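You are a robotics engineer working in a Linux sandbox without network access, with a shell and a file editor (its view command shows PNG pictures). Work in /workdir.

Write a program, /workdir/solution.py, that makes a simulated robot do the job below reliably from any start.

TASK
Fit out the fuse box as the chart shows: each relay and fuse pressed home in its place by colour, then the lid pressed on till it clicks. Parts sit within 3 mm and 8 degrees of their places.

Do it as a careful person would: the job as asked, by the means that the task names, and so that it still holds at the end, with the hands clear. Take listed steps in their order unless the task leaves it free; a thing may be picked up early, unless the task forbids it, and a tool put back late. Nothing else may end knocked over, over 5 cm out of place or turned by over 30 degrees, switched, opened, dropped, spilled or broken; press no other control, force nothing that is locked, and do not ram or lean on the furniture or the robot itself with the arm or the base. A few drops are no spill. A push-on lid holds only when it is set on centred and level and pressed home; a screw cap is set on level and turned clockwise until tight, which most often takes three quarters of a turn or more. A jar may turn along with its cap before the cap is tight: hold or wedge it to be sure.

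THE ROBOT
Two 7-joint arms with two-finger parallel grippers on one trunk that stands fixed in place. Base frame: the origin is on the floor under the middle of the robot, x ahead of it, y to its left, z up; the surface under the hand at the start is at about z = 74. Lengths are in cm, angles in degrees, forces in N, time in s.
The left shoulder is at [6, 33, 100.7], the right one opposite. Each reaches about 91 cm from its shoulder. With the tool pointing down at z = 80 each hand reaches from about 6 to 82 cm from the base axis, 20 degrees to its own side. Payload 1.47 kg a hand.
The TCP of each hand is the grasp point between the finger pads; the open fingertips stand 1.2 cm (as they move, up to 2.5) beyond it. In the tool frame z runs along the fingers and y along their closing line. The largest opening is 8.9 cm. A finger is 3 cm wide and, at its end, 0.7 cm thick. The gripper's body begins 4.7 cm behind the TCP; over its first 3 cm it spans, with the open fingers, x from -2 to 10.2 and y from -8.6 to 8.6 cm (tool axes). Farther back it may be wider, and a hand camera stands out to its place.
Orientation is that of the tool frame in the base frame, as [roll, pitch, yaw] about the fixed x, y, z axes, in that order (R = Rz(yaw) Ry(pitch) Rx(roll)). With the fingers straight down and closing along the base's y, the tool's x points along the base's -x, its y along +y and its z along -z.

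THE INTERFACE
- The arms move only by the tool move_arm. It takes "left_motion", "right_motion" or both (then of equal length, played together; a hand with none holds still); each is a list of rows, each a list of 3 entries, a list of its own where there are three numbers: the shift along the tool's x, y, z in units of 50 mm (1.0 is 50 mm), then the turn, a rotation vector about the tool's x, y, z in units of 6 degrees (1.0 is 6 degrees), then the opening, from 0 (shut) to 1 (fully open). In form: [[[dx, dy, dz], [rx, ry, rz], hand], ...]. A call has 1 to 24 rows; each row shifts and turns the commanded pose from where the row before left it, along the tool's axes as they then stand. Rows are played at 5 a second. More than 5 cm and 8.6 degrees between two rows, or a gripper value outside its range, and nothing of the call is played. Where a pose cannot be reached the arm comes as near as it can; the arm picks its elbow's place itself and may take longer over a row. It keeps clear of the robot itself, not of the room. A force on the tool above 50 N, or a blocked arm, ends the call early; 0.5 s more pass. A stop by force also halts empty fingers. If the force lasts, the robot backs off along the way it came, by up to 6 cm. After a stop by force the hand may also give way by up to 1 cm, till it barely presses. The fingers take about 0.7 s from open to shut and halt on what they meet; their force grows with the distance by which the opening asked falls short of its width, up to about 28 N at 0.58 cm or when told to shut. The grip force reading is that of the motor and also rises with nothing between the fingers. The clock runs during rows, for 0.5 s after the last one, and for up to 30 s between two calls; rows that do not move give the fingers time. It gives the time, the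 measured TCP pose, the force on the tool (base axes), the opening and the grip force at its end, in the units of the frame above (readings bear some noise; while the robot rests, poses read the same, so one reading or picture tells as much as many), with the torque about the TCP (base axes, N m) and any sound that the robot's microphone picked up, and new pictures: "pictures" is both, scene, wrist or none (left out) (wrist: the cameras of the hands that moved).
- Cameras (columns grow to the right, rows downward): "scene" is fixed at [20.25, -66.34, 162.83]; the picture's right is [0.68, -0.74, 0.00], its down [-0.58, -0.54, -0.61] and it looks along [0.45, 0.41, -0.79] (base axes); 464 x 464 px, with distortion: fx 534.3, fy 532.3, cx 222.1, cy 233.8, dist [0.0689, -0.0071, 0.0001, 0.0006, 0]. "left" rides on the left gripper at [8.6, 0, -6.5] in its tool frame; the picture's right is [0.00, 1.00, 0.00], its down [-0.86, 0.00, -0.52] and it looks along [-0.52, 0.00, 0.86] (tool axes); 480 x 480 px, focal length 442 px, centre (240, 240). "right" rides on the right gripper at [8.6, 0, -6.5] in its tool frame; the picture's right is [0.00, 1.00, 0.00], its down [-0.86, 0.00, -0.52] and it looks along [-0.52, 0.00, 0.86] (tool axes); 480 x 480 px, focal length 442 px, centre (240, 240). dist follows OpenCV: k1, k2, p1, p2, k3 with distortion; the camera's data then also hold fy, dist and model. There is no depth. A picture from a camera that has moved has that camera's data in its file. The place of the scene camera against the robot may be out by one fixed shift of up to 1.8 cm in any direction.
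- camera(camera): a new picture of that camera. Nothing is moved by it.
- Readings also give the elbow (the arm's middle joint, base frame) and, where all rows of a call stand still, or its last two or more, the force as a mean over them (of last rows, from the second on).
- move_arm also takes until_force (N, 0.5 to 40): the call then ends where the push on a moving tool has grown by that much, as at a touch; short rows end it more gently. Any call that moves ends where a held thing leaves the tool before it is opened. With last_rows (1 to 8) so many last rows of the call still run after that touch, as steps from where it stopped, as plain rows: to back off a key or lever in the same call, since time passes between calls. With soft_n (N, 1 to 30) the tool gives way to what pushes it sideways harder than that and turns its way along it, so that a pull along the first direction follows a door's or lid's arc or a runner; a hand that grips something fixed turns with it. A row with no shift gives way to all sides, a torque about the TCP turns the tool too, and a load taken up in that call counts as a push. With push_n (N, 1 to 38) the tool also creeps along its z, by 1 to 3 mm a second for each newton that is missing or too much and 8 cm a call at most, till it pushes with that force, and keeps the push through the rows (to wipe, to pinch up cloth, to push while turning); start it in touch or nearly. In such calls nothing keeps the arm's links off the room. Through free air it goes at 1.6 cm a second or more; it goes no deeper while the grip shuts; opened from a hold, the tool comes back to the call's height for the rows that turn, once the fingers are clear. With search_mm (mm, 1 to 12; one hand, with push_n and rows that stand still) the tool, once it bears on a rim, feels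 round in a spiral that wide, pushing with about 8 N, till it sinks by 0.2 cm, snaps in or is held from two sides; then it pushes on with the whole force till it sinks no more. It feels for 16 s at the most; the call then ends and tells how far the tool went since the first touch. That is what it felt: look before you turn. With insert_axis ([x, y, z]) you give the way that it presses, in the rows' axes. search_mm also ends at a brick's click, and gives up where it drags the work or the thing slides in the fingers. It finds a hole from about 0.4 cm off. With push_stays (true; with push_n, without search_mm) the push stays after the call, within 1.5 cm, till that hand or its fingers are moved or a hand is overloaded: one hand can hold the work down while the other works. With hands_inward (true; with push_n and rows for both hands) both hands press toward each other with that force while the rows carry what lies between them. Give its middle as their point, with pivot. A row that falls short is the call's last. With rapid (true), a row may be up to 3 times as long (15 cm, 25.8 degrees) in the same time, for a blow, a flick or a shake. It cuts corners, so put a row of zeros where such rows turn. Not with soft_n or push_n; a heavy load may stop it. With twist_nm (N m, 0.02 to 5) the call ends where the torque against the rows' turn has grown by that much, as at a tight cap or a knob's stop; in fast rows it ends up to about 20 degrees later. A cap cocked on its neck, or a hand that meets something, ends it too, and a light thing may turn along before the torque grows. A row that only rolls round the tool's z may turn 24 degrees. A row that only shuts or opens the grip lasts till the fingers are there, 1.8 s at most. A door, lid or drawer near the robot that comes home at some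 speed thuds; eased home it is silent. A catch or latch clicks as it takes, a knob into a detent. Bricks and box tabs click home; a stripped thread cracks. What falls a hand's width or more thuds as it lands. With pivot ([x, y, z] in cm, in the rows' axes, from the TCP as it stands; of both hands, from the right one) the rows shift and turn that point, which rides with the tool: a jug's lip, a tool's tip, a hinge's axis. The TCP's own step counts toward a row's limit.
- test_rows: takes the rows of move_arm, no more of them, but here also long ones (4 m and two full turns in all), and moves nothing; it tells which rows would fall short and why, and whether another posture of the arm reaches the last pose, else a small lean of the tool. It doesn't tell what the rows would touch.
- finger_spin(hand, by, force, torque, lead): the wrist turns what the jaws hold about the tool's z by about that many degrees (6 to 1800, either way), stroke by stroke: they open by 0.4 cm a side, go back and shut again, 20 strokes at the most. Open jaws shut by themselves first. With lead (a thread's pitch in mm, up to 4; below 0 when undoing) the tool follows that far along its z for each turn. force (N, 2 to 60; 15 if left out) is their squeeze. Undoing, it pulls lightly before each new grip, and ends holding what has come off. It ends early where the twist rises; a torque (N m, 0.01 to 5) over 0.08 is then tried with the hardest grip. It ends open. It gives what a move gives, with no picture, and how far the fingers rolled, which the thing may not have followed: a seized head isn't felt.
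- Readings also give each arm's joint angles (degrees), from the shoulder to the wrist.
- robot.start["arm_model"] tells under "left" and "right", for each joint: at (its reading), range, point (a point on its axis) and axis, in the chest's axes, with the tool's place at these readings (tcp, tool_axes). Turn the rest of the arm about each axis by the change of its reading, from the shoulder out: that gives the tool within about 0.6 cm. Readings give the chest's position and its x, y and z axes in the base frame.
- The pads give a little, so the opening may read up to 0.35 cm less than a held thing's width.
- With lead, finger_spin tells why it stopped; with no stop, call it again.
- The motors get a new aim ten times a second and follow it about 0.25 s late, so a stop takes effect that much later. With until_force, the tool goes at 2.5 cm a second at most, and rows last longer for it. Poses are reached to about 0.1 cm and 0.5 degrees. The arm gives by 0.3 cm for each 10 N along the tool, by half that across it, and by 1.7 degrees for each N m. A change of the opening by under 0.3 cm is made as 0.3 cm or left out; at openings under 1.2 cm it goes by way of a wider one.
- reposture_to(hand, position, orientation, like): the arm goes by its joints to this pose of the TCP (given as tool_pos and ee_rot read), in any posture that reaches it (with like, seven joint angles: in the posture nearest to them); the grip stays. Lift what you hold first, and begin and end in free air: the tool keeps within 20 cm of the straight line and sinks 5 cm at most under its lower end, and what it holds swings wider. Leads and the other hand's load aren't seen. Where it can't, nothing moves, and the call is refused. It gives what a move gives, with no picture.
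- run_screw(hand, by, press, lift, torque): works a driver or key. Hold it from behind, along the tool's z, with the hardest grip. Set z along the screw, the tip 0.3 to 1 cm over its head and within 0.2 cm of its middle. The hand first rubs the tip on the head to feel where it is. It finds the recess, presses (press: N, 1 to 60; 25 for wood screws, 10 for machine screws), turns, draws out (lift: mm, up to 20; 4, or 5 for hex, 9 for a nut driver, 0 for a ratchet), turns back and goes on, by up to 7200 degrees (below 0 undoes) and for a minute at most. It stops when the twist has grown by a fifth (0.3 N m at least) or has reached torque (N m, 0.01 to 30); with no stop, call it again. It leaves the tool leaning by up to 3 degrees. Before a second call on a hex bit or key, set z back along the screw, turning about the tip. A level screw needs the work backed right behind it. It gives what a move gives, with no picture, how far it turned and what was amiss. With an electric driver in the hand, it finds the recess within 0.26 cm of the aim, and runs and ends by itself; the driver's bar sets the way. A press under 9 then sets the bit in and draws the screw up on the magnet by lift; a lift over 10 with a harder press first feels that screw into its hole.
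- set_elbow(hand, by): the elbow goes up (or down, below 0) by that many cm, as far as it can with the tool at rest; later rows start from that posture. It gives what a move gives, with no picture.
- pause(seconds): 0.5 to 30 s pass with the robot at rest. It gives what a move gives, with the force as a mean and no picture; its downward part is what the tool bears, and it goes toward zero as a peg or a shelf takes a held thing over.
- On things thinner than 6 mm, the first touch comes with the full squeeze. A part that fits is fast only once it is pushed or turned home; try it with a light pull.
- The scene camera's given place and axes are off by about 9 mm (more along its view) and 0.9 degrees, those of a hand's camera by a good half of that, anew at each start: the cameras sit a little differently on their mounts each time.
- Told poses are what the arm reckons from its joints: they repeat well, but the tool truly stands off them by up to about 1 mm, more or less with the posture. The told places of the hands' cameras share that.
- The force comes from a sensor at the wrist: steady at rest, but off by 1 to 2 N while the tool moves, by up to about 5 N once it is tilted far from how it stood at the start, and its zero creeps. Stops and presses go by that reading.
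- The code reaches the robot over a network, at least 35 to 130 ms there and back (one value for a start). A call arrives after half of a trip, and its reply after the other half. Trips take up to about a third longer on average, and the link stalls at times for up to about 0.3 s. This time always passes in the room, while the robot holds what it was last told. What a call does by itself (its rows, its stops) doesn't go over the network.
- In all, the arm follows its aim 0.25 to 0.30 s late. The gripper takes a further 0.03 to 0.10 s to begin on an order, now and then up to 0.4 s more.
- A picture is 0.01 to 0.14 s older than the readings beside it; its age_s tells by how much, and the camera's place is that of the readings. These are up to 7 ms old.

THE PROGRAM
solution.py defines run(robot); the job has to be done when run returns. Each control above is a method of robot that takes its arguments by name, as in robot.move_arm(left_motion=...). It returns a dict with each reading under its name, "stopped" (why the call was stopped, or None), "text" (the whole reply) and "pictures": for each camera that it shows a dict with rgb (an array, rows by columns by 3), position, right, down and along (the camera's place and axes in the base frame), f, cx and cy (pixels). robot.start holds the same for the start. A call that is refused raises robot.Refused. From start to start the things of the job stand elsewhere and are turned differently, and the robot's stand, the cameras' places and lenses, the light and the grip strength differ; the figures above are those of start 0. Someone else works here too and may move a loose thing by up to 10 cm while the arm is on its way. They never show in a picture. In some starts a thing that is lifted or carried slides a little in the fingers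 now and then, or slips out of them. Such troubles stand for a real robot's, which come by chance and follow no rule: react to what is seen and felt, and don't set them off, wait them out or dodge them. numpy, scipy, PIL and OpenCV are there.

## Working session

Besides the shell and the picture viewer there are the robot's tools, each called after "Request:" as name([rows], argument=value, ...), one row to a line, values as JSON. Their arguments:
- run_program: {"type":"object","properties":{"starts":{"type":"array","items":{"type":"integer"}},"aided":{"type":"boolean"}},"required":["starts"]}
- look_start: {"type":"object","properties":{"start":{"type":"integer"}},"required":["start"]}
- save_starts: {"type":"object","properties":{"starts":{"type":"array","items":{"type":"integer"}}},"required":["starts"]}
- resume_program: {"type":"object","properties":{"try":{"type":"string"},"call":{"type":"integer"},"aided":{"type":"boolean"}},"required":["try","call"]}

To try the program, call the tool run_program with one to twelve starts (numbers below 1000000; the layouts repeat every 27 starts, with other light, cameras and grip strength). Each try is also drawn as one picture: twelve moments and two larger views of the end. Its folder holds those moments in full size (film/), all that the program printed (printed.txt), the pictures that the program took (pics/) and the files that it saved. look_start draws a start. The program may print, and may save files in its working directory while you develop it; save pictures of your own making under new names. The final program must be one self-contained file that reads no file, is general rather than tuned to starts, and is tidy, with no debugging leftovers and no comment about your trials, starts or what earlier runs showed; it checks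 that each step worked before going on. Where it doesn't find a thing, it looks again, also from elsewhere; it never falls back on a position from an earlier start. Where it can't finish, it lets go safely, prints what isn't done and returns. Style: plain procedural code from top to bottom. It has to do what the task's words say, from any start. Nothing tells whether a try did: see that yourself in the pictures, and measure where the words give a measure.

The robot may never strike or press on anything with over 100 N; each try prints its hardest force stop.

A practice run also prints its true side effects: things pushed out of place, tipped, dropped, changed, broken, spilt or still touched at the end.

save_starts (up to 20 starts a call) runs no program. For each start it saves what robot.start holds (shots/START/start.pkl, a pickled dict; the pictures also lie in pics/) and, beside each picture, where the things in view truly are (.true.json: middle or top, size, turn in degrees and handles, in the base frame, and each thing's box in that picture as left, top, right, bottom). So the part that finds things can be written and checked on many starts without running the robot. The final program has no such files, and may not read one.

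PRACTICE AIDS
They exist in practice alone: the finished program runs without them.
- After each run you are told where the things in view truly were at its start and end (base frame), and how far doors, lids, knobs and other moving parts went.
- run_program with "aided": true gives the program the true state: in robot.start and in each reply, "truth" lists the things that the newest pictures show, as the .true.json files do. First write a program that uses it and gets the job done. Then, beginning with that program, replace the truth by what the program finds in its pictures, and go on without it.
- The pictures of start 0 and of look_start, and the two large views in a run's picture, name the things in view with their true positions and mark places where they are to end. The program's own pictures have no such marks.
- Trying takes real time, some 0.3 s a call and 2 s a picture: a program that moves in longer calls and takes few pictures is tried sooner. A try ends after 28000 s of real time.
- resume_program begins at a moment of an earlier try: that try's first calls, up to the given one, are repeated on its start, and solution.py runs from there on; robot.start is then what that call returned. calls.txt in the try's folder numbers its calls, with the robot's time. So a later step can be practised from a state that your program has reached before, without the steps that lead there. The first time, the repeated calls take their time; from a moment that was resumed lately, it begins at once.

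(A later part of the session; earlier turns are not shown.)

```bash
cd /workdir && cat src/f_box.py src/g_plan.py
```

```text
# ---------------------------------------------------------------- the box, which also calibrates the cameras

def outline_drawing(points, slots, blur):
    """How the slots' bright outlines look at these points of the box's top."""
    drawing = np.zeros(points.shape[:2], np.float32)
    for x, y, half_x, half_y in slots:
        off = np.maximum(np.abs(points[..., 0] - x) - half_x, np.abs(points[..., 1] - y) - half_y)
        drawing += np.exp(-0.5 * (off / blur) ** 2)
    return drawing


def best_match(image, drawing, step):
    """How well the drawing matches at best, and how far from the image's middle."""
    scores = cv2.matchTemplate(image, drawing, cv2.TM_CCOEFF_NORMED)
    row, column = np.add(np.unravel_index(scores[1:-1, 1:-1].argmax(), np.subtract(scores.shape, 2)), 1)
    fine = [np.clip((a - c) / min(2 * (a - 2 * b + c), -1e-6), -1, 1)
            for a, b, c in (scores[row - 1:row + 2, column], scores[row, column - 1:column + 2])]
    return scores[row, column], (np.add((row, column), fine) - np.subtract(scores.shape, 1) / 2) * step


def match_slots(view, box, turns):
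    """The pose, near the given one, at which the whole pattern of slots fits a picture best."""
    grey = view.rgb.mean(2)
    size = int(0.3 * view.focal / length(view.pose[:3, 3] - box[:3, 3])) * 2 + 1
    lines = np.minimum(cv2.morphologyEx(grey, cv2.MORPH_TOPHAT, np.ones((size, size))), 60)
    drawing = outline_drawing(grid(6, 9.2, 0.05), SLOTS, 0.1)
    fits = []
    for turn, farther in product(turns, np.arange(-2.4, 2.5, 0.6)):
        guess = shift(*farther * view.pose[:3, 2]) @ box @ about_z(turn)
        image = sample(lines, project(view, apply(guess, grid(8.5, 11.7, 0.05))))
        score, (x, y) = best_match(cv2.GaussianBlur(image, (0, 0), 1.5), drawing, 0.05)
        fits.append((score, guess @ shift(x, y, 0)))
    return max(fits, key=lambda fit: fit[0])[1]


def spot_slots(view, box, within):
    """The slots that a picture shows: their points on the box and their pixels."""
    grey, points, pixels = view.rgb.mean(2), [], []
    for x, y, a, b in SLOTS:
        patch = project(view, apply(box @ shift(x, y, 0), grid(a + 0.2 + within, b + 0.2 + within, 0.02)))
        drawing = outline_drawing(grid(a + 0.2, b + 0.2, 0.02), [(0, 0, a, b)], 0.05)
        score, (dx, dy) = best_match(sample(grey, patch), drawing, 0.02)
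        if score > 0.6 and in_picture(view, patch).all():
            points.append((x, y, 0))
            pixels.append(project(view, apply(box, (x + dx, y + dy, 0))))
    return np.reshape(points, (-1, 3)), np.reshape(pixels, (-1, 2))


def varied_viewpoints(job, hand, count):
    """Reachable views of the box that differ from each other as much as they can."""
    poses = [pose for distance in (21, 28, 34)
             for pose in viewpoints(job, hand, job.box[:3, 3], distance, (0, 20, 32, 44))]
    remote = np.array([length(pose[:3, 3] - job.box[:3, 3]) for pose in poses])
    traits = np.array([np.r_[pose[:3, 0], 2.5 * pose[:3, 2]] for pose in poses])
    novelty, chosen = np.full(len(poses), 9.0), []
    while len(chosen) < count and (novelty > 0).any():
        best = np.argmax(novelty / (remote + 15))
        novelty[best] = 0
        if can_reach(job, hand, poses[best]):
            chosen.append(poses[best])
            novelty = np.minimum(novelty, np.linalg.norm(traits - traits[best], axis=1))
    return sorted(chosen, key=lambda pose: twist_of(job, hand, pose))


def calibrate(job, hand):
    """Finds how the hand's camera sits on its mount, and gives the box's pose as this arm reckons it."""
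    sightings = []
    for pose in varied_viewpoints(job, hand, 7):
        try:
            view = look_from(job, hand, pose)
        except Setback:
            continue
        points, pixels = spot_slots(view, match_slots(view, job.box, (-1.5, 0, 1.5)), 0.36)
        if len(points) >= 12:
            sightings.append((view, points, pixels))
    if len(sightings) < 4:
        raise Setback(f"the {hand} camera does not see the box's slots")

    def misfit(values):
        box, errors = job.box @ shift(*values[6:9]) @ about_z(values[9]), []
        for view, points, pixels in sightings:
            view.pose = view.told @ nudge(values[:6])
            errors.append((project(view, apply(box, points)) - pixels).ravel())
        return np.concatenate(errors + [values[:6] * (4, 4, 2, 2, 2, 2)])

    fit = least_squares(misfit, least_squares(misfit, np.zeros(10)).x, loss="soft_l1")
    if np.median(np.abs(fit.fun)) > 1:
        raise Setback(f"the {hand} camera's pictures of the box do not agree")
    job.mount[hand] = nudge(fit.x[:6])
    return job.box @ shift(*fit.x[6:9]) @ about_z(fit.x[9])


# ---------------------------------------------------------------- planning

# How high the hand comes in over a grasp or a goal.
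HOVER = 4.8


def span_between_pads(thing, in_hand):
    """Where a thing's shape begins and ends along the closing line."""
    shape = thing.shape if abs(in_hand[1, 2]) > 0.7 else BODY[thing.kind]
    along = apply(in_hand, np.vstack([corners(block) for block in shape]))[:, 1]
    return along.min(), along.max()


def grasps(thing, axes, tilts=range(-60, 61, 5), offsets=(0, -0.8, 0.8, -1.5, 1.5), lifts=(0, 0.4, 0.8, 1.3)):
    """Ways to take a thing as it rests: its pose in the tool's frame, and how poor that hold is."""
    low, high = bounds(BODY[thing.kind])
    bulk = low + (high - low) * np.array(list(product(np.linspace(0.05, 0.95, 10), repeat=3)))
    floor = lowest(thing.pose, BODY[thing.kind]) + (GRIP_FOOT[thing.kind] if thing.rest == "upright" else 0.17)
    for axis, flip, tilt, offset, lift in product(axes, (90, -90), tilts, offsets, lifts):
        if abs(thing.pose[2, axis]) > 0.5:
            continue
        tool = (shift(*spot_of(thing)) @ about_z(heading(thing.pose[:, axis]) + flip) @ POINTING_DOWN
                @ about_y(tilt) @ shift(offset, 0, 0))
        first, last = span_between_pads(thing, inverse(tool) @ thing.pose)
        tip = fingertip(last - first)
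        depth = (tool[2, 3] - 1.5 * abs(tool[2, 0]) - floor - lift) / -tool[2, 2]
        in_hand = inverse(tool @ shift(0, (first + last) / 2, depth - tip)) @ thing.pose
        x, _, z = apply(in_hand, bulk).T
        covered = np.mean((np.abs(x) < 1.5) & (z < tip) & (np.abs(x) + z < tip + 1.25))
        if covered > 0.08:
            yield in_hand, 0.2 / covered + 0.3 * abs(offset) + GRIP_COST[thing.kind][axis]


def room_for_hand(pose, opening, solids):
    """How much room the open fingers have beside things; below zero where the hand does not fit."""
    fingers = apply(pose, finger_skin(round(opening, 1)))
    if clearance(fingers, solids[:1]) < 0.1 or clearance(apply(pose, HAND_SKIN), solids, 1) < 0.7:
        return -1.0
    return clearance(fingers, solids[1:], 1) - 0.08


def cheapest(plans):
    return min(filter(None, plans), key=lambda plan: plan.cost, default=None)


def plan_move(job, hand, thing, holds, goals, skews=(0,)):
    """The easiest way for a hand to take a thing by one of the holds and bring it to one of the goals, or None.

    Each goal is a pose of the thing and a cost. A skew turns the open hand against the thing,
    which may then square up between the closing pads.
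    """
    solids, takes, best = obstacles(job, thing), [], SimpleNamespace(cost=np.inf)
    if not goals:
        return None
    poses, extras = map(np.array, zip(*goals))
    skewed = np.array([turned_about(spot_of(thing), (0, 0, skew)) @ thing.pose for skew in skews])
    for in_hand, poorness in holds:
        end_costs, starts = extras + awkwardness(job, hand, poses @ inverse(in_hand)), skewed @ inverse(in_hand)
        for grasp, cost in zip(starts, poorness + np.abs(skews) / 12 + awkwardness(job, hand, starts)):
            failures = sum(length(grasp - failed) < 0.9 for failed in job.failed_grasps)
            takes.append((cost + failures + end_costs, in_hand, grasp))
    for totals, in_hand, grasp in sorted(takes, key=lambda take: take[0].min()):
        if totals.min() >= best.cost - 0.25:
            break
        size = np.ptp(span_between_pads(thing, in_hand))
        gape = 2 * np.abs(span_between_pads(thing, inverse(grasp) @ thing.pose)).max()
        room, opening = max((min(room_for_hand(grasp, gape + 2 * gap, solids), gap), gape + 2 * gap)
                            for gap in (0.6, 0.3, 0.15))
        if room <= 0 or not all(can_reach(job, hand, pose) for pose in (grasp, raised(grasp, HOVER))):
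            continue
        catches_more = clearance(apply(grasp, finger_skin(round(size - 0.8, 1))), solids[1:], 1) < 0
        for index in np.argsort(totals)[:6]:
            total, end = totals[index] + 0.15 / max(room, 0.05) + 4 * catches_more, poses[index] @ inverse(in_hand)
            if (total < best.cost and room_for_hand(end, size + 0.8, solids) > 0
                    and all(can_reach(job, hand, pose) for pose in (end, raised(end, HOVER)))):
                best = SimpleNamespace(cost=total, hand=hand, thing=thing, in_hand=in_hand, grasp=grasp,
                                       opening=opening, goal=poses[index])
    return best if best.cost < np.inf else None


def seats(job, hand, place):
    """The poses in which a thing sits right in its place; only relays have a right way round."""
    x, y = PLACES.get(place, (0, 0))
    seat = job.box_for[hand] @ shift(x, y, LID_SEAT if place == "lid" else 0)
    return [seat] if kind_at(place) == "relay" else [seat, seat @ about_z(180)]


def plan_fitting(job, thing, place):
    """Straight from where an upright thing stands into its place; one that is loose on the box may be cocked."""
    if thing.rest != "upright" or lies_on_box(job, thing):
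        return None
    holds = list(grasps(thing, (1,) if thing.kind == "fuse" else (0, 1), range(-45, 46, 5), (0, -0.8, 0.8), (0,)))
    return cheapest(plan_move(job, hand, thing, holds, [(seat, 0) for seat in seats(job, hand, place)])
                    for hand in OTHER)


def fitting_hand(job):
    return min(OTHER, key=lambda hand: length(shoulder(job, hand) - job.box[:3, 3]))


def head_hold(depth):
    """A fuse's pose in a hand whose fingers reach this far over its head."""
    return shift(0, 0, fingertip(0.9) + bounds(BODY["fuse"])[1][2] - depth) @ POINTING_DOWN


def plan_handover(job, thing):
    """One hand takes a lying fuse by its ends and offers its head to the other one."""
    taker = fitting_hand(job)
    lies_clear = clearance(apply(thing.pose, skin(bounds(thing.shape), 0.4)), obstacles(job, thing)[1:]) > 0.05
    if thing.kind != "fuse" or thing.rest != "flat" or not lies_clear:
        return None
    offers = []
    for x, height in product((42, 46, 38), (9, 12, 15)):
        taking = shift(x, 0, job.table + height) @ about_x(-45 * SIDE[taker]) @ POINTING_DOWN
        if room_for_hand(raised(taking, -1.5), 3, obstacles(job)) > 0 and can_reach(job, taker, taking):
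            offers += [(taking @ head_hold(0.9) @ about_z(turn), height / 20) for turn in (0, 180)]
    holds = [hold for hold in grasps(thing, (0,), (0,), (-1.6, 1.6), (0,)) if inverse(hold[0])[2, 3] < 0]
    return plan_move(job, OTHER[taker], thing, holds, offers)


def free_spots(job, thing):
    """Places on the bare table, well away from other things, that are reached with ease; each with a cost."""
    solids, spots = obstacles(job, thing)[1:], []
    sideways, room = ((0, -18, 18), 7) if thing.kind != "lid" else ((45 * SIDE[fitting_hand(job)],), 15)
    for y in sideways:
        easy = np.array([47, y, job.table])
        rated = [(room - clearance(spot[None], solids, room) + 0.1 * length(spot - easy) + abs(y) / 60, spot)
                 for spot in easy + grid(10, 8, 2).reshape(-1, 3)]
        cost, spot = min(rated, key=lambda entry: entry[0])
        spots.append((cost + whim(job, job.effort / 2), spot))
    return spots


def rest_of(kind, pose):
    if abs(pose[2, 2]) > 0.7:
        return "upright" if pose[2, 2] > 0 else "upside down"
    return "on end" if kind == "fuse" and abs(pose[2, 0]) > 0.7 else "flat"


def table_goals(thing, turn, spots):
    """Poses all round for a thing that is turned so; one that lies is best taken with its top toward the robot."""
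    poses = [resting(thing.kind, about_z(yaw) @ turn, (0, 0), 0) for yaw in range(0, 360, 20)]
    return [(shift(*spot) @ pose, cost + 1 + pose[0, 2]) for (cost, spot), pose in product(spots, poses)]


def plan_regrip(job, thing):
    """To a free spot, turned over on the way if that brings the thing nearer to being fitted."""
    spots, ways = free_spots(job, thing), {}
    for axis, quarter in product(range(3), (0,) if thing.kind == "lid" or thing.rest == "askew" else (0, 90, -90)):
        if abs(thing.pose[2, axis]) < 0.5:
            turn = spin(thing.pose[:3, axis] * quarter) @ shift(*-thing.pose[:3, 3]) @ thing.pose
            skews = (0, -15, 15, -28, 28) if thing.rest == "flat" and not quarter else (0,)
            ways.setdefault(STEPS_LEFT[thing.kind][rest_of(thing.kind, turn)], []).append((axis, turn, skews))
    for steps in sorted(ways, key=lambda steps: steps + whim(job, job.setbacks)):
        if plan := cheapest(plan_move(job, hand, thing, grasps(thing, (axis,)), table_goals(thing, turn, spots), skews)
                            for hand, (axis, turn, skews) in product(OTHER, ways[steps])):
            return plan
    return None


def plan_putting_aside(job, hand):
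    """A pose on the table for the thing that a hand holds."""
    thing, solids, goals = job.held[hand], obstacles(job), []
    spots = free_spots(job, thing)
    for turn in (np.eye(4), about_x(90), about_x(-90), about_y(90), about_y(-90), about_x(180)):
        steps = STEPS_LEFT[thing.kind].get(rest_of(thing.kind, turn), np.inf)
        goals += [(2 * steps + extra + awkwardness(job, hand, pose @ inverse(thing.in_hand)), pose)
                  for pose, extra in table_goals(thing, turn, spots)]
    for drop, (cost, pose) in product((0, 0.4, 1), sorted(goals, key=lambda goal: goal[0])):
        end = raised(pose, drop) @ inverse(thing.in_hand)
        if cost < np.inf and room_for_hand(end, thing.size + 1.6, solids) > 0 and can_reach(job, hand, end):
            return raised(pose, drop)
    raise Setback(f"there is no place to put the {thing.colour} {thing.kind} down")


def neighbours(job, thing):
    """The job's own things that may keep the fingers off a thing, the nearest first."""
    points = apply(thing.pose, skin(bounds(thing.shape), 0.5))
    gaps = [(clearance(points, solids_of(other.pose, other.shape)), other) for other in known_things(job)
            if other is not thing and other.colour in job.colours.values()]
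    return [other for gap, other in sorted(gaps, key=lambda entry: entry[0]) if gap < 2.5]


def next_step(job, thing, place):
    """What is best done with a thing now: the way to take it, and the action that follows."""
    if plan := plan_fitting(job, thing, place):
        return plan, fit_in
    if plan := plan_handover(job, thing):
        return plan, hand_over
    for movable in [thing] + (neighbours(job, thing) if job.setbacks and place != "lid" else []):
        if plan := plan_regrip(job, movable):
            return plan, set_down
    raise Setback(f"the {thing.colour} {thing.kind} cannot be taken as it lies")
```

```bash
cd /workdir && cat src/h_hand.py src/i_main.py; cat dev/wrap.py; cat dev/env.py
```

```text
# ---------------------------------------------------------------- handling

def rise(job, hand, height):
    glide(job, hand, raised(tool_pose(job, hand), height), 1.0)


def creep_to(job, hand, goal, slack=0.4):
    """Goes the last stretch gently; a touch just short of the goal will do, an earlier one is a setback."""
    if glide(job, hand, goal, 0.5, until_force=6):
        settle(job, hand, goal)
    elif length((tool_pose(job, hand) - goal)[:3, 3]) < slack:
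        glide(job, hand, tool_pose(job, hand) @ shift(0, 0, -0.1))
    else:
        raise Setback(f"the {hand} hand touched something on its way")


def close_on(job, hand, thing, in_hand, grasp):
    """Shuts the fingers on a thing that is to sit so in a hand at the pose grasp."""
    x, _, z = apply(inverse(tool_pose(job, hand)), grasp[:3, 3])
    square, skewed = (np.ptp(span_between_pads(thing, pose)) for pose in (in_hand, inverse(grasp) @ thing.pose))
    if thing.rest == "askew":
        square, skewed = np.ptp(bounds(BODY[thing.kind]), axis=0).min(), skewed + 0.6
    set_opening(job, hand, 0)
    if not square - 0.42 < width(job, hand) < skewed + 0.42:
        raise Setback(f"the {hand} hand has no proper grip on the {thing.colour} {thing.kind}")
    thing.in_hand, thing.size, job.held[hand] = shift(x, 0, z) @ in_hand, min(square, width(job, hand)), thing


def has_lost_grip(job, hand):
    return width(job, hand) < job.held[hand].size - 0.4


def check_grip(job, hand):
    if has_lost_grip(job, hand):
        raise Setback(f"the {job.held[hand].kind} slipped out of the {hand} hand")


def let_go(job, hand, gap=0.4):
    set_opening(job, hand, min(width(job, hand) + 2 * gap, FULL_OPENING))
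    job.held[hand] = None


def pick(job, plan):
    hand, is_askew = plan.hand, plan.thing.rest == "askew"
    park(job, OTHER[hand])
    set_opening(job, hand, plan.opening)
    travel(job, hand, raised(plan.grasp, HOVER))
    creep_to(job, hand, plan.grasp, 1.2 if is_askew else 0.4)
    close_on(job, hand, plan.thing, plan.in_hand, plan.grasp)
    job.loose = [thing for thing in job.loose if thing is not plan.thing]
    job.fitted = {place: thing for place, thing in job.fitted.items() if thing is not plan.thing}
    plan.thing.doubt = np.inf
    rise(job, hand, HOVER + 4 * is_askew)
    check_grip(job, hand)


def carry(job, hand, goal):
    """Brings the held thing to a pose in free air."""
    travel(job, hand, goal @ inverse(job.held[hand].in_hand))
    check_grip(job, hand)


def lower_onto_table(job, hand, goal):
    thing = job.held[hand]
    carry(job, hand, raised(goal, HOVER))
    end = goal @ inverse(thing.in_hand)
    if glide(job, hand, raised(end, 0.6), 0.5, until_force=4):
        glide(job, hand, raised(end, -0.1), 0.12, until_force=3)
    thing.pose = tool_pose(job, hand) @ thing.in_hand
    thing.rest = rest_of(thing.kind, thing.pose)
    job.loose.append(thing)
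    let_go(job, hand, 0.8)
    rise(job, hand, HOVER)


def set_down(job, plan, _place):
    pick(job, plan)
    lower_onto_table(job, plan.hand, plan.goal)


def push_down(job, hand, force, rows=10, **options):
    play(job, hand, STAND_STILL * rows, push_n=force, insert_axis=(-tool_pose(job, hand)[2, :3]).tolist(), **options)


def press_home(job, hand):
    """Presses straight down, harder by small steps, till it clicks; then takes the load off."""
    for force in (10, 17, 22, 26, 29, 32, 34, 36, 38, 38, 38):
        if not job.clicked:
            push_down(job, hand, force, 5, soft_n=4)
    push_down(job, hand, 1, 6, soft_n=2)


def press_with_fingertips(job, thing):
    """Presses on a part's top with a shut hand."""
    hand, top = fitting_hand(job), apply(thing.pose, (0, 0, bounds(BODY[thing.kind])[1][2]))
    poses = [shift(*top) @ about_z(yaw) @ POINTING_DOWN @ shift(0, 0, -0.4) @ about_y(tilt)
             @ shift(np.clip(tilt / 5, -1.1, 1.1), 0, 0.4 - fingertip(0))
             for yaw, tilt in product(range(0, 360, 30), range(-30, 31, 10))]
    pose = min(poses, key=lambda pose: awkwardness(job, hand, pose) + awkwardness(job, hand, raised(pose, HOVER)))
    park(job, OTHER[hand])
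    set_opening(job, hand, 0)
    travel(job, hand, raised(pose, HOVER))
    creep_to(job, hand, raised(pose, 1.4))
    glide(job, hand, raised(pose, -0.3), 0.2, until_force=4)
    if -0.2 < (tool_pose(job, hand) - pose)[2, 3] < 1:
        press_home(job, hand)
    rise(job, hand, HOVER)


def insert(job, hand, place, seat):
    """Sets the held thing into its place and presses it home."""
    thing = job.held[hand]
    carry(job, hand, raised(seat, HOVER))
    end = seat @ inverse(thing.in_hand)
    creep_to(job, hand, raised(end, job.box_for[hand][2, 3] - lowest(seat, thing.shape) + 0.7))
    check_grip(job, hand)
    job.clicked = False

    def has_entered():
        return job.clicked or tool_pose(job, hand)[2, 3] < end[2, 3] + 0.92

    if place == "lid":
        glide(job, hand, end, 0.15, until_force=4)
    for within in (4, 7):
        if not has_entered():
            push_down(job, hand, 30, search_mm=within)
    if not has_entered():
        raise Setback(f"the {thing.colour} {thing.kind} did not go into its place")
    if not job.clicked:
        press_home(job, hand)
    if place == "lid" and not job.clicked:
        raise Setback("the lid did not click")
    thing.pose, thing.rest = seat, "upright"
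    let_go(job, hand)
    job.loose.append(thing)
    rise(job, hand, HOVER)
    if not job.clicked:
        press_with_fingertips(job, thing)
    if not job.clicked:
        raise Setback(f"the {thing.colour} {thing.kind} did not go home")
    job.fitted[place] = job.loose.pop()


def fit_in(job, plan, place):
    pick(job, plan)
    insert(job, plan.hand, place, plan.goal)


def easiest(job, hand, poses, in_hand):
    """Of a thing's poses, the one that suits a hand that holds it so."""
    return min(poses, key=lambda pose: awkwardness(job, hand, pose @ inverse(in_hand)))


def hand_over(job, plan, place):
    giver, taker, thing, in_hand = plan.hand, OTHER[plan.hand], plan.thing, head_hold(0.9)
    pick(job, plan)
    carry(job, giver, plan.goal)
    thing.pose = tool_pose(job, giver) @ thing.in_hand
    grasp = easiest(job, taker, [thing.pose, thing.pose @ about_z(180)], in_hand) @ inverse(in_hand)
    set_opening(job, taker, 2.4)
    travel(job, taker, grasp @ shift(0, 0, -HOVER))
    creep_to(job, taker, grasp)
    close_on(job, taker, thing, in_hand, grasp)
    let_go(job, giver, 0.8)
    glide(job, taker, grasp @ shift(0, 0, -HOVER - 1), 1.0)
    park(job, giver)
    insert(job, taker, place, easiest(job, taker, seats(job, taker, place), in_hand))


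def free_hands(job):
    """Gets both hands clear and empty: what they still hold is put on the table."""
    for hand in OTHER:
        if thing := job.held[hand]:
            play(job, hand, STAND_STILL * 2)
        if thing and has_lost_grip(job, hand):
            thing.pose = resting(thing.kind, np.eye(4), tool_pose(job, hand)[:3, 3], job.table)
            job.loose.append(thing)
            job.held[hand] = None
        if job.opening[hand] == 0 and not job.held[hand]:
            let_go(job, hand)
    for hand in sorted(OTHER, key=lambda hand: bool(job.held[hand])):
        if length((tool_pose(job, hand) - tool_pose(job, OTHER[hand]))[:3, 3]) < 7:
            glide(job, hand, tool_pose(job, hand) @ shift(0, 0, -HOVER - 1), 1.0)
        elif clearance(apply(tool_pose(job, hand), carried_skin(job, hand)), obstacles(job)) < 2:
            rise(job, hand, HOVER)
    for hand in OTHER:
        if job.held[hand]:
            park(job, OTHER[hand])
            lower_onto_table(job, hand, plan_putting_aside(job, hand))


# ---------------------------------------------------------------- the job

# Points of the table that are looked at from high up, and more for when something is not found.
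SURVEY = [(45, 22), (72, 22), (45, -3), (45, -30), (68, -5), (63, -30), (63, -55)]
WIDER_SURVEY = [(38, -58), (80, -50), (85, -15), (85, 15), (65, 45), (38, 45), (32, 10), (32, -20)]


def new_job(robot):
    job = SimpleNamespace(
        robot=robot, readings=dict(robot.start), arm_model=robot.start["arm_model"], table=74.0,
        chest=shift(*robot.start["chest position"]), box=None, rack=None, chart=None, colours={}, box_for={},
        loose=[], fitted={}, failed_grasps=[], clicked=False, setbacks=0, effort=0,
        random=np.random.default_rng(0), opening=dict.fromkeys(OTHER, FULL_OPENING),
        held=dict.fromkeys(OTHER), tint=dict.fromkeys(OTHER), mount=dict.fromkeys(OTHER, np.eye(4)))
    job.camera_on_tool = {hand: inverse(tool_pose(job, hand)) @ told_camera(robot.start["pictures"][hand])
                          for hand in OTHER}
    return job


def hands_near(job, point):
    return sorted(OTHER, key=lambda hand: length(shoulder(job, hand) - point))


def overview(job, points):
    targets = [np.array([x, y, job.table]) for x, y in points]
    return [look_at(job, hands_near(job, target + (0, 4, 0)), target, 44) for target in targets]


def locate_chart(job):
    for ahead, aside in product((27, 40, 15), (2, -7, 11, -16, 20)):
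        target = apply(job.box, (ahead, aside, 8))
        if found := read_chart(job, look_at(job, hands_near(job, target), target, 50, slants=(48, 36), toward=0)):
            job.chart, job.colours = found
            return
    raise Setback("the chart cannot be read")


def get_ready(job):
    """Finds the large things roughly, calibrates both hands' cameras, and then finds all things more exactly."""
    views, job.loose = [], []
    for points in (SURVEY, WIDER_SURVEY):
        views += overview(job, points)
        job.box, job.rack, lid = find_box(job, views), find_rack(job, views), find_lid(job, views)
        if not any(pose is None for pose in (job.box, job.rack, lid)):
            break
    if job.box is None or job.rack is None:
        raise Setback("the fuse box or the rack cannot be found")
    if lid is not None:
        job.loose.append(new_thing("lid", "black", lid, "upright", family=None))
    locate_chart(job)
    view = look_at(job, hands_near(job, job.box[:3, 3]), job.box[:3, 3], 32)
    job.box = match_slots(view, job.box, np.arange(-7.5, 8, 1.5))
    job.box[2, 3] = job.table + BOX_HEIGHT
    for hand in hands_near(job, job.box[:3, 3]):
        job.box = job.box_for[hand] = calibrate(job, hand)
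    if abs(job.box[2, 3] - BOX_HEIGHT - job.table) > 0.4:
        job.table = job.box[2, 3] - BOX_HEIGHT
        raise Setback("the table is at another height than was thought")
    locate_chart(job)
    view = look_at(job, hands_near(job, job.rack[:3, 3]), job.rack[:3, 3], 26)
    pale = tidied(view.masks["pale"], 9, 0)
    job.rack = fit_outline(view, pale, job.rack, RACK_BODY, job.rack, (1, 1, 0, 0, 0, 5), 24)[0]
    for view in views + [view]:
        view.pose = view.told @ job.mount[view.hand]
        note_parts(job, find_parts(job, view))


def candidates(job, place):
    return [thing for thing in job.loose if thing.kind == kind_at(place) and thing.colour == job.colours.get(place)]


def look_closely(job, place, quality):
    """A part for this place as it is seen from close by just now, or None if no more are known.

    A part that has been handled, so that its doubt is endless, comes first; then one that lies on the box.
    """
    for _ in range(5):
        if not candidates(job, place):
            break
        thing = min(candidates(job, place),
                    key=lambda part: (part.doubt < np.inf, not lies_on_box(job, part), part.doubt))
        spot = spot_of(thing)
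        view = look_at(job, hands_near(job, spot), spot, 21)
        seen = find_parts(job, view, quality)
        if (thing.family == "plain" and is_over(spot, *camouflage(job, thing.colour), 2)
                and all(part.colour != thing.colour for part in seen)):
            seen += find_camouflaged(job, view, thing.colour, quality)
        job.loose = [old for old in job.loose
                     if old is not thing and (old.kind == "lid" or not shows_well(job, view, old))]
        note_parts(job, seen)
        for part in candidates(job, place):
            if any(part is other for other in seen) and length(spot_of(part) - spot) < 2.5:
                return part
    return None


def locate_part(job, place):
    """A part for this place: it is sought where it was last seen, and then ever more widely."""
    colour = job.colours[place]
    for points, quality in (([], 1), (SURVEY, 1), (WIDER_SURVEY, 1), (SURVEY + WIDER_SURVEY, 0.5)):
        for view in overview(job, points):
            note_parts(job, [part for part in find_parts(job, view, quality) if quality == 1 or part.colour == colour])
        if points and colour in SHADES and not candidates(job, place):
            job.loose.append(new_thing("relay", colour, camouflage(job, colour)[0], "upright", family="plain",
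                                       shade=(-1, 0.2, 0.6)[SHADES.index(colour)], doubt=np.inf))
        if part := look_closely(job, place, quality):
            return part
    raise Setback(f"no {colour} {kind_at(place)} can be found")


def locate_lid(job):
    """The lid as it is seen from close by just now."""
    known = next((thing.pose for thing in job.loose if thing.kind == "lid"), None)
    for points in ([], SURVEY, WIDER_SURVEY):
        pose = find_lid(job, overview(job, points)) if points else known
        if pose is not None:
            spot = np.r_[pose[:2, 3], job.table + BOX_HEIGHT]
            views = [look_at(job, hands_near(job, spot), spot, 34, slants=slants) for slants in ((0, 12, 24), (48, 56))]
            if lid := fit_lid(job, *views):
                job.loose = [thing for thing in job.loose if thing.kind != "lid"] + [lid]
                return lid
    raise Setback("the lid cannot be found")


def work_on(job, place):
    """Takes the thing for a place one step nearer to being fitted."""
    thing = locate_lid(job) if place == "lid" else locate_part(job, place)
    plan, action = next_step(job, thing, place)
    job.failed_grasps.append(plan.grasp)
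    action(job, plan, place)
    job.failed_grasps.pop()


def stands_in_place(view, part):
    """Whether a picture shows a fuse's colour, or a relay's words the right way up, where its top should be."""
    if part.kind == "relay":
        return words_match(view, part.pose) > 0.3
    top = project(view, apply(part.pose @ shift(0, 0, bounds(BODY["fuse"])[1][2]), grid(1.3, 0.35, 0.05)))
    beside = silhouette(view, part.pose, BODY["fuse"], 0.8) & ~silhouette(view, part.pose, BODY["fuse"], 0.3)
    colour = view.masks[part.family]
    return sample(colour.astype(np.float32), top).mean() > 0.3 and colour[beside].sum() < 0.08 * beside.sum()


def inspect_box(job):
    """Looks for parts that lie loose on the box, and else for fitted ones that do not stand in their places."""
    hands = hands_near(job, job.box[:3, 3])
    view = look_at(job, hands, job.box[:3, 3], 28)
    strays = [part for part in find_parts(job, view) if lies_on_box(job, part)]
    note_parts(job, strays)
    if strays and len(job.fitted) < len(PLACES):
        return
    for place, part in list(job.fitted.items()):
        if not stands_in_place(view, part) and not stands_in_place(look_at(job, hands, spot_of(part), 21), part):
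            print(f"{place}: the part is not seen in its place")
            job.loose.append(job.fitted.pop(place))


def withdraw(job):
    for hand in OTHER:
        park(job, hand)


def put_down_here(job):
    """Lowers what the hands still hold till it bears on something, and lets go."""
    for hand in OTHER:
        if job.held[hand]:
            with suppress(Setback):
                glide(job, hand, raised(tool_pose(job, hand), -30), 0.4, until_force=4)
                let_go(job, hand, 0.8)
                rise(job, hand, HOVER)


def attempt(job, step, *arguments):
    """Does a step with free hands, and tells whether it worked; a picture that makes no sense is a setback too."""
    try:
        free_hands(job)
        step(job, *arguments)
    except (Setback, IndexError, ValueError, cv2.error) as setback:
        print(*arguments, setback, sep=": ")
        job.setbacks += 1
        return False
    return True


def fill(job, places):
    """Fills these places: first those whose parts lie in the way on the box, and last those that give trouble."""
    effort = dict.fromkeys(places, 0)
    while empty := [place for place in places if place not in job.fitted and effort[place] < 40]:
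        place = min(empty, key=lambda place: (not any(lies_on_box(job, part) for part in candidates(job, place)),
                                              effort[place] // 10))
        job.effort = effort[place]
        has_worked = attempt(job, work_on, place)
        effort[place] += 1 if has_worked else 2
        if has_worked:
            job.setbacks = 0
        if place != "lid" and (not has_worked or len(job.fitted) == len(PLACES)):
            any(attempt(job, inspect_box) for _ in range(2))


def run(robot):
    job = new_job(robot)
    if any(attempt(job, get_ready) for _ in range(4)):
        fill(job, PLACES)
    if len(job.fitted) == len(PLACES):
        fill(job, ["lid"])
    if not any(attempt(job, withdraw) for _ in range(3)):
        put_down_here(job)
    undone = [place for place in (*PLACES, "lid") if place not in job.fitted]
    print("Not fitted: " + ", ".join(undone) if undone else "The fuse box is fitted out and its lid is on.")

# ================================================================ dev wrapper
import pickle,time,traceback
np.set_printoptions(precision=2,suppress=True,linewidth=200)
DEV=SimpleNamespace(views=[],events=[],truth={},job=None,t0=time.time())
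def _wrap(name):
    def deco(f):
        orig=globals()[name];globals()[name]=lambda *a,**k:f(orig,*a,**k)
    return deco
def _log(*a): print(f"[{DEV.job.readings['t']:.0f} c{DEV.calls}]",*a)
DEV.calls=0
@_wrap('new_job')
def _(o,robot):
    DEV.job=o(robot);return DEV.job
@_wrap('command')
def _(o,job,control,**k):
    DEV.calls+=1
    try: r=o(job,control,**k)
    except Setback as e:
        _log('refused' if isinstance(e,Refusal) else 'slipped',str(e)[26:120],control,*([k['hand'],joint_angles(job,k['hand']).round(),np.round(k['like']),tool_pose(job,k['hand'])[:3,3].round(),np.round(k['position'])] if 'like' in k else []));raise
    f=max(length(r.get(h+'_force',0)) for h in OTHER)
    if r.get('stopped') or r.get('heard') or f>max(9,k.get('push_n',0)+5):
        _log('   ',control,{a:b for a,b in k.items() if a in('push_n','until_force','search_mm')},str(r.get('stopped'))[:70],'| heard',r.get('heard'),'F',round(f),[v for a,v in r.items() if 'since' in a])
    return r
def _state(job): return dict(box=job.box,rack=job.rack,chart=job.chart,loose=[dict(vars(t)) for t in job.loose],fitted={p:dict(vars(t)) for p,t in job.fitted.items()},held={h:t and dict(vars(t)) for h,t in job.held.items()},box_for=dict(job.box_for))
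@_wrap('take_picture')
def _(o,job,hand):
    v=o(job,hand)
    DEV.views.append(dict(v={**{k:getattr(v,k) for k in('hand','told','pose','focal','middle','tool','opening','tint')},'rgb':cv2.imencode('.png',v.rgb.astype(np.uint8))[1]},truth=job.readings.get('truth'),call=DEV.calls,t=job.readings['t'],where=[f.name for f in traceback.extract_stack() if f.name not in('_','<lambda>')][-5:],**_state(job)))
    return v
def _true(job,thing,pose):
    T=[t for t in job.readings.get('truth') or [] if t['name'].endswith(thing.kind) and (thing.kind=='lid' or t['name'].startswith(thing.colour))]
    if not T: return ''
    c=apply(pose,np.mean(bounds(thing.shape),0));t=min(T,key=lambda t:length(c-t['centre']))
    return f"true-est {t['centre']-c} tilt {t['tilt']} yaw {wrap(t['yaw']-90-heading(pose[:,0])) if pose[2,2]>.9 else wrap(t['yaw']-180-heading(pose[:,2])):.0f}"
@_wrap('next_step')
def _(o,job,thing,place):
    t=time.process_time();p,a=o(job,thing,place)
    _log(place,thing.colour,thing.rest,spot_of(thing),_true(job,thing,thing.pose),'->',a.__name__,p.hand,f'cost {p.cost:.1f} tilt {np.degrees(np.arcsin(p.grasp[2,0])):.0f} open {p.opening:.1f} cpu {time.process_time()-t:.0f} v{len(DEV.views)-1} k{DEV.events[-1][0]}')
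    return p,a
@_wrap('close_on')
def _(o,job,hand,thing,*a):
    try: o(job,hand,thing,*a)
    finally: _log('    closed',hand,width(job,hand),job.readings[hand+'_gripper_force'],job.readings[hand+'_force'])
    if EXTRA: take_picture(job,hand)
@_wrap('carry')
def _(o,job,hand,*a):
    o(job,hand,*a)
    if EXTRA:
        take_picture(job,hand);t=job.held[hand];_log('    carried',width(job,hand),_true(job,t,tool_pose(job,hand)@t.in_hand),f'v{len(DEV.views)-1}')
@_wrap('push_down')
def _(o,job,hand,*a,**k):
    r=o(job,hand,*a,**k);t=job.held[hand]
    if t and (a[0] in(30,1)): _log('    pushed',apply(inverse(job.box_for[hand])@tool_pose(job,hand),t.in_hand[:3,3]),width(job,hand),job.readings[hand+'_force'])
    return r
@_wrap('press_with_fingertips')
def _(o,job,*a):
    r=o(job,*a);_log('    tips',r,job.clicked);return r
@_wrap('stands_in_place')
def _(o,view,part):
    r=o(view,part)
    DEV.scores.append(round(words_match(view,part.pose) if part.kind=='relay' else float(sample(view.masks[part.family].astype(np.float32),project(view, apply(part.pose @ shift(0, 0, 2.16), grid(1.3, 0.35, 0.05)))).mean()),2));return r
@_wrap('inspect_box')
def _(o,job):
    DEV.scores=[];o(job);_log('inspect',min(DEV.scores,default=1),len(DEV.scores),f'v{len(DEV.views)-1}')
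def _check(o,job,*a):
    DEV.events.append((DEV.calls,pickle.dumps({k:v for k,v in vars(job).items() if k not in('robot','readings')})));return o(job,*a)
_wrap('locate_part')(_check);_wrap('locate_lid')(_check)
def _resume(robot,d,call):
    job=SimpleNamespace(**pickle.loads(dict(pickle.load(open(f'/workdir/runs/{d}/jobs.pkl','rb')))[call]),robot=robot,readings=dict(robot.start))
    DEV.job=job;DEV.calls=call;return job
@_wrap('get_ready')
def _(o,job):
    o(job);_log('box',*[job.box_for[h][:3,3] for h in OTHER],'rack',job.rack[:3,3]-job.box[:3,3],''.join(c[:3] for c in job.colours.values())=='blagrewhibrooragrebluyelgrebluyelredora',len(job.loose),sorted(t.colour[:4] for t in job.loose))
_print=print;_LOG=open('log.txt','w',buffering=1)
def print(*a,**k): _print(*a,file=_LOG,**k)
@_wrap('run')
def _(o,robot):
    try: o(robot)
    except Exception as e:
        print(traceback.format_exc());_print('CRASH',repr(e),traceback.extract_tb(e.__traceback__)[-1])
    pickle.dump(DEV.events,open('jobs.pkl','wb'));pickle.dump(DEV.views,open('views.pkl','wb'))
    _print('fitted',len(DEV.job.fitted),'real',round(time.time()-DEV.t0),'cpu',round(time.process_time()))
import sys,glob,pickle,json,os
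sys.path.insert(0,'/workdir/dev')
from mont import mont
from data import load
for f in sorted(glob.glob('/workdir/src/*.py')): exec(compile(open(f).read(),f,'exec'))
np.set_printoptions(precision=2,suppress=True,linewidth=180)
def unpack(v,mount=None,tint=None):
    v=SimpleNamespace(**v);v.rgb=v.rgb.astype(np.float32)
    if mount is not None: v.pose=v.told@mount[v.hand]
    v.scale=pixels_per_cm(v,on_level(v,v.middle,76))
    develop(v,tint.get(v.hand) if tint else None)
    if tint is not None: tint.setdefault(v.hand,v.tint)
    return v
def bgr(v): return np.ascontiguousarray(v.rgb[...,::-1].astype(np.uint8))
def shotview(i,h):
    s=pickle.load(open(f'/workdir/shots/{i}/start.pkl','rb'));p=s['pictures'][h]
    return unpack(dict(hand=h,rgb=p['rgb'],told=told_camera(p),pose=told_camera(p),focal=p['f'],middle=np.array([239.5,239.5]),tool=tool_pose(SimpleNamespace(readings=s),h),opening=8.9)),json.load(open(f'/workdir/shots/{i}/pics/000_{h}.true.json'))['things']
COLS={'wood':(80,110,140),'green':(0,255,0),'plate':(128,64,0),'blue':(255,0,0),'purple':(255,0,160),'red':(0,0,255),'rust':(0,128,255),'yellow':(0,255,255),'pale':(255,255,255),'dark':(0,0,0)}
def cm(v):
    o=np.full((480,480,3),128,np.uint8)
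    for k,c in COLS.items(): o[v.masks[k]]=c
    return o
def crop(img,px,r,size=180):
    return cv2.resize(cv2.getRectSubPix(img,(2*r,2*r),tuple(map(float,px))),(size,size),interpolation=cv2.INTER_NEAREST)
def mkjob(): return SimpleNamespace(table=74.,box=None,rack=None,chart=None,loose=[],fitted={})
def draw(v,parts,img=None):
    img=bgr(v) if img is None else img
    for p in parts:
        for sh,c in ((BODY[p.kind],(0,255,0)),(BELOW[p.kind],(255,0,255))):
            cv2.drawContours(img,cv2.findContours(silhouette(v,p.pose,sh).astype(np.uint8),cv2.RETR_EXTERNAL,1)[0],-1,c,1)
    return img
def setup(d):
    job=mkjob();TI={};T={t['name']:t for t in d['truth']}
    V=[unpack(v,d['mount'],TI) for v in d['survey']]
    job.box=d['box'];job.rack=d['box']@shift(-6.5,28.5,-2.7)
    c=T['fuse chart'];job.chart=shift(*c['centre'][:2],74)@about_z(c['yaw']+90)@shift(-10.1,0,0)@about_y(-60.5)
    job.loose=[new_thing('lid','lid',find_lid(job,V),'upright')]
    return job,TI,V
_VC={}
def runviews(d):
    if d not in _VC: _VC[d]=pickle.load(open(f'/workdir/runs/{d}/views.pkl','rb'))
    return _VC[d]
def getview(d,i,r=None):
    r=r or runviews(d)[i];v=dict(r['v']);v['rgb']=cv2.imdecode(v['rgb'],1);v=unpack(v,None,{v['hand']:v['tint']})
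    job=mkjob();N=lambda t:t and SimpleNamespace(**t)
    job.box,job.rack,job.chart,job.box_for=r['box'],r['rack'],r['chart'],r['box_for']
    job.loose=[N(t) for t in r['loose']];job.fitted={p:N(t) for p,t in r['fitted'].items()};job.held={h:N(t) for h,t in r['held'].items()}
    return job,v,r
```

```bash
cd /workdir && head -60 runs/029_start134/log.txt | cut -c1-200; cat dev/sv.py dev/q4.py dev/insp.py
```

```text
[151 c116] box [ 63.11 -15.04  78.41] [ 63.01 -14.99  78.42] rack [-6.49 28.54 -2.71] True 16 ['blac', 'blac', 'blac', 'blue', 'blue', 'brow', 'gree', 'gree', 'grey', 'oran', 'oran', 'purp', 'red', 'w
[186 c126] R1 black askew [ 68.37 -10.13  81.82]  -> set_down right cost 0.8 tilt -0 open 4.7 cpu 1 v26 k116
[196 c130]     closed right 0.0 22.2 [0.2, 0.0, 0.2]
R1: the right hand has no proper grip on the black relay
[203 c136] inspect 1 0 v27
[207 c139] R1 black askew [68.31 -9.89 81.61]  -> set_down right cost 1.0 tilt -0 open 4.6 cpu 1 v28 k136
[216 c143]     closed right 0.0 22.8 [0.2, 0.0, 0.0]
R1: the right hand has no proper grip on the black relay
[223 c149] inspect 1 0 v29
[227 c153] R1 black askew [68.28 -9.86 81.6 ]  -> set_down right cost 1.9 tilt -0 open 4.6 cpu 1 v30 k149
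[238 c158]     closed right 0.0 15.0 [0.1, 0.1, 0.0]
R1: the right hand has no proper grip on the black relay
[245 c164] inspect 1 0 v31
[267 c172] R1 black askew [ 68.72 -19.66  80.59]  -> set_down right cost 1.6 tilt 0 open 4.9 cpu 1 v33 k164
[292 c179]     closed right 0.0 19.1 [0.4, -0.2, 0.2]
R1: the right hand has no proper grip on the black relay
[304 c187] inspect 1 0 v34
[450 c253] R1 black upright [67.79  9.94 76.43]  -> fit_in left cost 2.8 tilt 30 open 4.0 cpu 1 v48 k187
[463 c260]     closed left 2.8 27.5 [0.3, -0.9, 0.6]
R1: the left hand has no clear way
[476 c267]     move_arm {'until_force': 3} stopped in row 7 (left hand): the force on the tool changed by as much | heard None F 1 []
[486 c275] inspect 1 0 v49
[511 c293] R2 grey flat [81.16 17.81 75.4 ]  -> set_down left cost 2.8 tilt 20 open 4.0 cpu 3 v52 k275
[524 c298]     closed left 2.8 27.8 [-0.7, -0.9, -0.3]
[536 c305]     move_arm {'until_force': 3} stopped in row 7 (left hand): the force on the tool changed by as much | heard None F 1 []
[542 c310] R2 grey flat [39.    3.95 75.4 ]  -> set_down left cost 6.2 tilt -35 open 4.0 cpu 2 v53 k307
[554 c316]     closed left 2.8 28.2 [-1.7, -1.3, -0.2]
[566 c323]     move_arm {'until_force': 3} stopped in row 7 (left hand): the force on the tool changed by as much | heard None F 1 []
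[572 c328] R2 grey upright [38.94  3.96 76.43]  -> fit_in right cost 0.7 tilt 0 open 4.0 cpu 0 v54 k325
[590 c337]     closed right 2.8 27.8 [0.0, -0.2, 0.3]
[614 c341]     pushed [4.26 2.59 0.58] 2.8 [1.9, -13.6, 10.2]
[620 c345]     move_arm {'push_n': 26} None | heard snap F 22 []
[622 c346]     pushed [4.25 2.55 0.05] 2.8 [2.3, -0.7, 2.5]
[633 c354] R3 white flat [65.85  3.3  75.4 ]  -> set_down left cost 5.9 tilt 45 open 4.0 cpu 2 v55 k348
[644 c360]     closed left 2.8 27.9 [-0.7, -1.5, -1.1]
[657 c368]     move_arm {'until_force': 3} stopped in row 7 (left hand): the force on the tool changed by as much | heard None F 2 []
[665 c374] R3 white upright [43.06 20.02 76.43]  -> fit_in right cost 1.3 tilt -0 open 4.0 cpu 0 v56 k370
[682 c384]     closed right 2.8 28.4 [-0.1, 0.1, 0.1]
[703 c396]     move_arm {'push_n': 30, 'search_mm': 4} stopped in row 10 (right hand): it sank and bears again, or is held fr | heard snap F 2 [[0.03, 0.02, -0.8]]
[703 c396]     pushed [ 4.21 -2.39 -0.01] 2.8 [-1.2, -0.4, 1.4]
[717 c405] R4 brown upright [70.87 17.64 76.43]  -> fit_in right cost 3.2 tilt 35 open 4.0 cpu 0 v57 k398
[733 c413]     closed right 2.8 27.9 [-0.2, 0.2, 0.0]
[751 c423]     move_arm {'push_n': 30, 'search_mm': 4} stopped in row 10 (right hand): it sank and bears again, or is held fr | heard snap F 1 [[0.04, -0.06, -0.81]]
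[751 c423]     pushed [ 4.27 -7.42  0.05] 2.8 [-0.2, 0.4, 1.1]
[758 c429] F6 orange flat [46.59 -1.93 74.41]  -> hand_over left cost 5.0 tilt 0 open 3.2 cpu 0 v58 k425
[775 c438]     closed left 2.92 27.7 [-0.5, -0.4, -0.1]
[788 c446]     closed right 0.88 27.7 [0.0, -0.1, 0.0]
[804 c454]     move_arm {'push_n': 30, 'search_mm': 4} stopped in row 10 (right hand): it sank and bears again, or is held fr | heard snap F 1 [[-0.03, 0.06, -0.99]]
[804 c454]     pushed [-0.37  5.39  0.09] 0.88 [0.9, -0.2, -0.5]
[814 c462] F7 green flat [49.25  3.78 74.41]  -> hand_over left cost 4.1 tilt -0 open 3.5 cpu 0 v59 k456
[826 c470]     closed left 2.92 27.4 [-0.1, -0.8, 0.6]
[840 c478]     closed right 0.88 27.5 [0.0, -0.1, 0.1]
[856 c486]     move_arm {'push_n': 30, 'search_mm': 4} stopped in row 10 (right hand): it sank and bears again, or is held fr | heard snap F 1 [[0.02, 0.02, -0.9]]
[856 c486]     pushed [-0.35  1.8  -0.09] 0.88 [0.1, -0.1, 0.1]
[868 c494] F8 blue upright [58.92  6.28 76.78]  -> fit_in right cost 0.7 tilt -0 open 2.1 cpu 0 v60 k488
[882 c501]     closed right 0.88 28.1 [0.0, -0.2, 0.8]
[898 c510]     move_arm {'push_n': 30, 'search_mm': 4} stopped in row 10 (right hand): it sank and bears again, or is held fr | heard snap F 1 [[0.01, 0.07, -0.92]]
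[898 c510]     pushed [-0.26 -1.81 -0.02] 0.88 [0.2, -1.0, 1.0]
[911 c518] F9 yellow flat [48.14 27.57 74.41]  -> hand_over left cost 3.5 tilt 0 open 4.1 cpu 0 v61 k512
[925 c526]     closed left 2.92 27.9 [-0.3, -0.8, 0.1]
# sv.py scale cols run:idx,idx ...   (parts drawn where the picture was a look)
from env import *
I=[];L=[]
for a in sys.argv[3:]:
    d,ix=a.split(':')
    for i in map(int,ix.split(',')):
        job,v,r=getview(d,i);h=job.held[v.hand]
        if h: h.pose=v.tool@h.in_hand;P=[h]
        else: P=find_parts(job,v);print(d,i,r['where'][-4:-2],[(p.colour,p.kind[0],p.rest,spot_of(p)) for p in P])
        I.append(draw(v,P));L.append(f'{d[-7:]}:{i}')
mont(I,'/workdir/v/a.png',int(sys.argv[2]),float(sys.argv[1]),L)
# q4.py run first last x y z : crops of the views that show a point, with what is found
from env import *
d=sys.argv[1];P=np.array(list(map(float,sys.argv[4:7])));I=[];L=[]
for i in range(int(sys.argv[2]),int(sys.argv[3])+1):
    job,v,r=getview(d,i);px=project(v,P)
    if not in_picture(v,px,5): continue
    F=[p for p in find_parts(job,v) if length(spot_of(p)-P)<4];F5=[p for p in find_parts(job,v,.5) if length(spot_of(p)-P)<4]
    m=part_masks(job,v);tk=accounted_for(job,v)
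    print(i,r['where'][-4:-2],px.round(),round(v.scale,1),[(p.colour,p.rest) for p in F],[(p.colour,p.rest) for p in F5],'taken',tk[int(px[1]),int(px[0])])
    im=draw(v,F5);cv2.drawContours(im,cv2.findContours(tk.astype(np.uint8),cv2.RETR_LIST,1)[0],-1,(0,0,255),1)
    I.append(np.hstack([crop(im,px,int(6*v.scale),160),crop(cm(v),px,int(6*v.scale),160)]));L.append(i)
mont(I,'/workdir/v/a.png',4,1,L)
# insp.py pattern: the picture of the fitted box before the lid goes on
from env import *
I=[];L=[]
for d in sorted(glob.glob('/workdir/runs/'+sys.argv[1])):
    d=d.split('/')[-1];V=runviews(d);i=max(i for i,r in enumerate(V) if 'inspect_box' in r['where']);job,v,r=getview(d,i)
    px=project(v,apply(job.box_for[v.hand]@shift(0,0,2.3),grid(7,10.5,.06)))[::-1,::-1]
    I.append(np.clip(255*(sample(v.rgb,px)/255)**.7,0,255).astype(np.uint8)[...,::-1].copy());L.append(d[4:])
mont(I,'/workdir/v/a.png',4,1,L)
```

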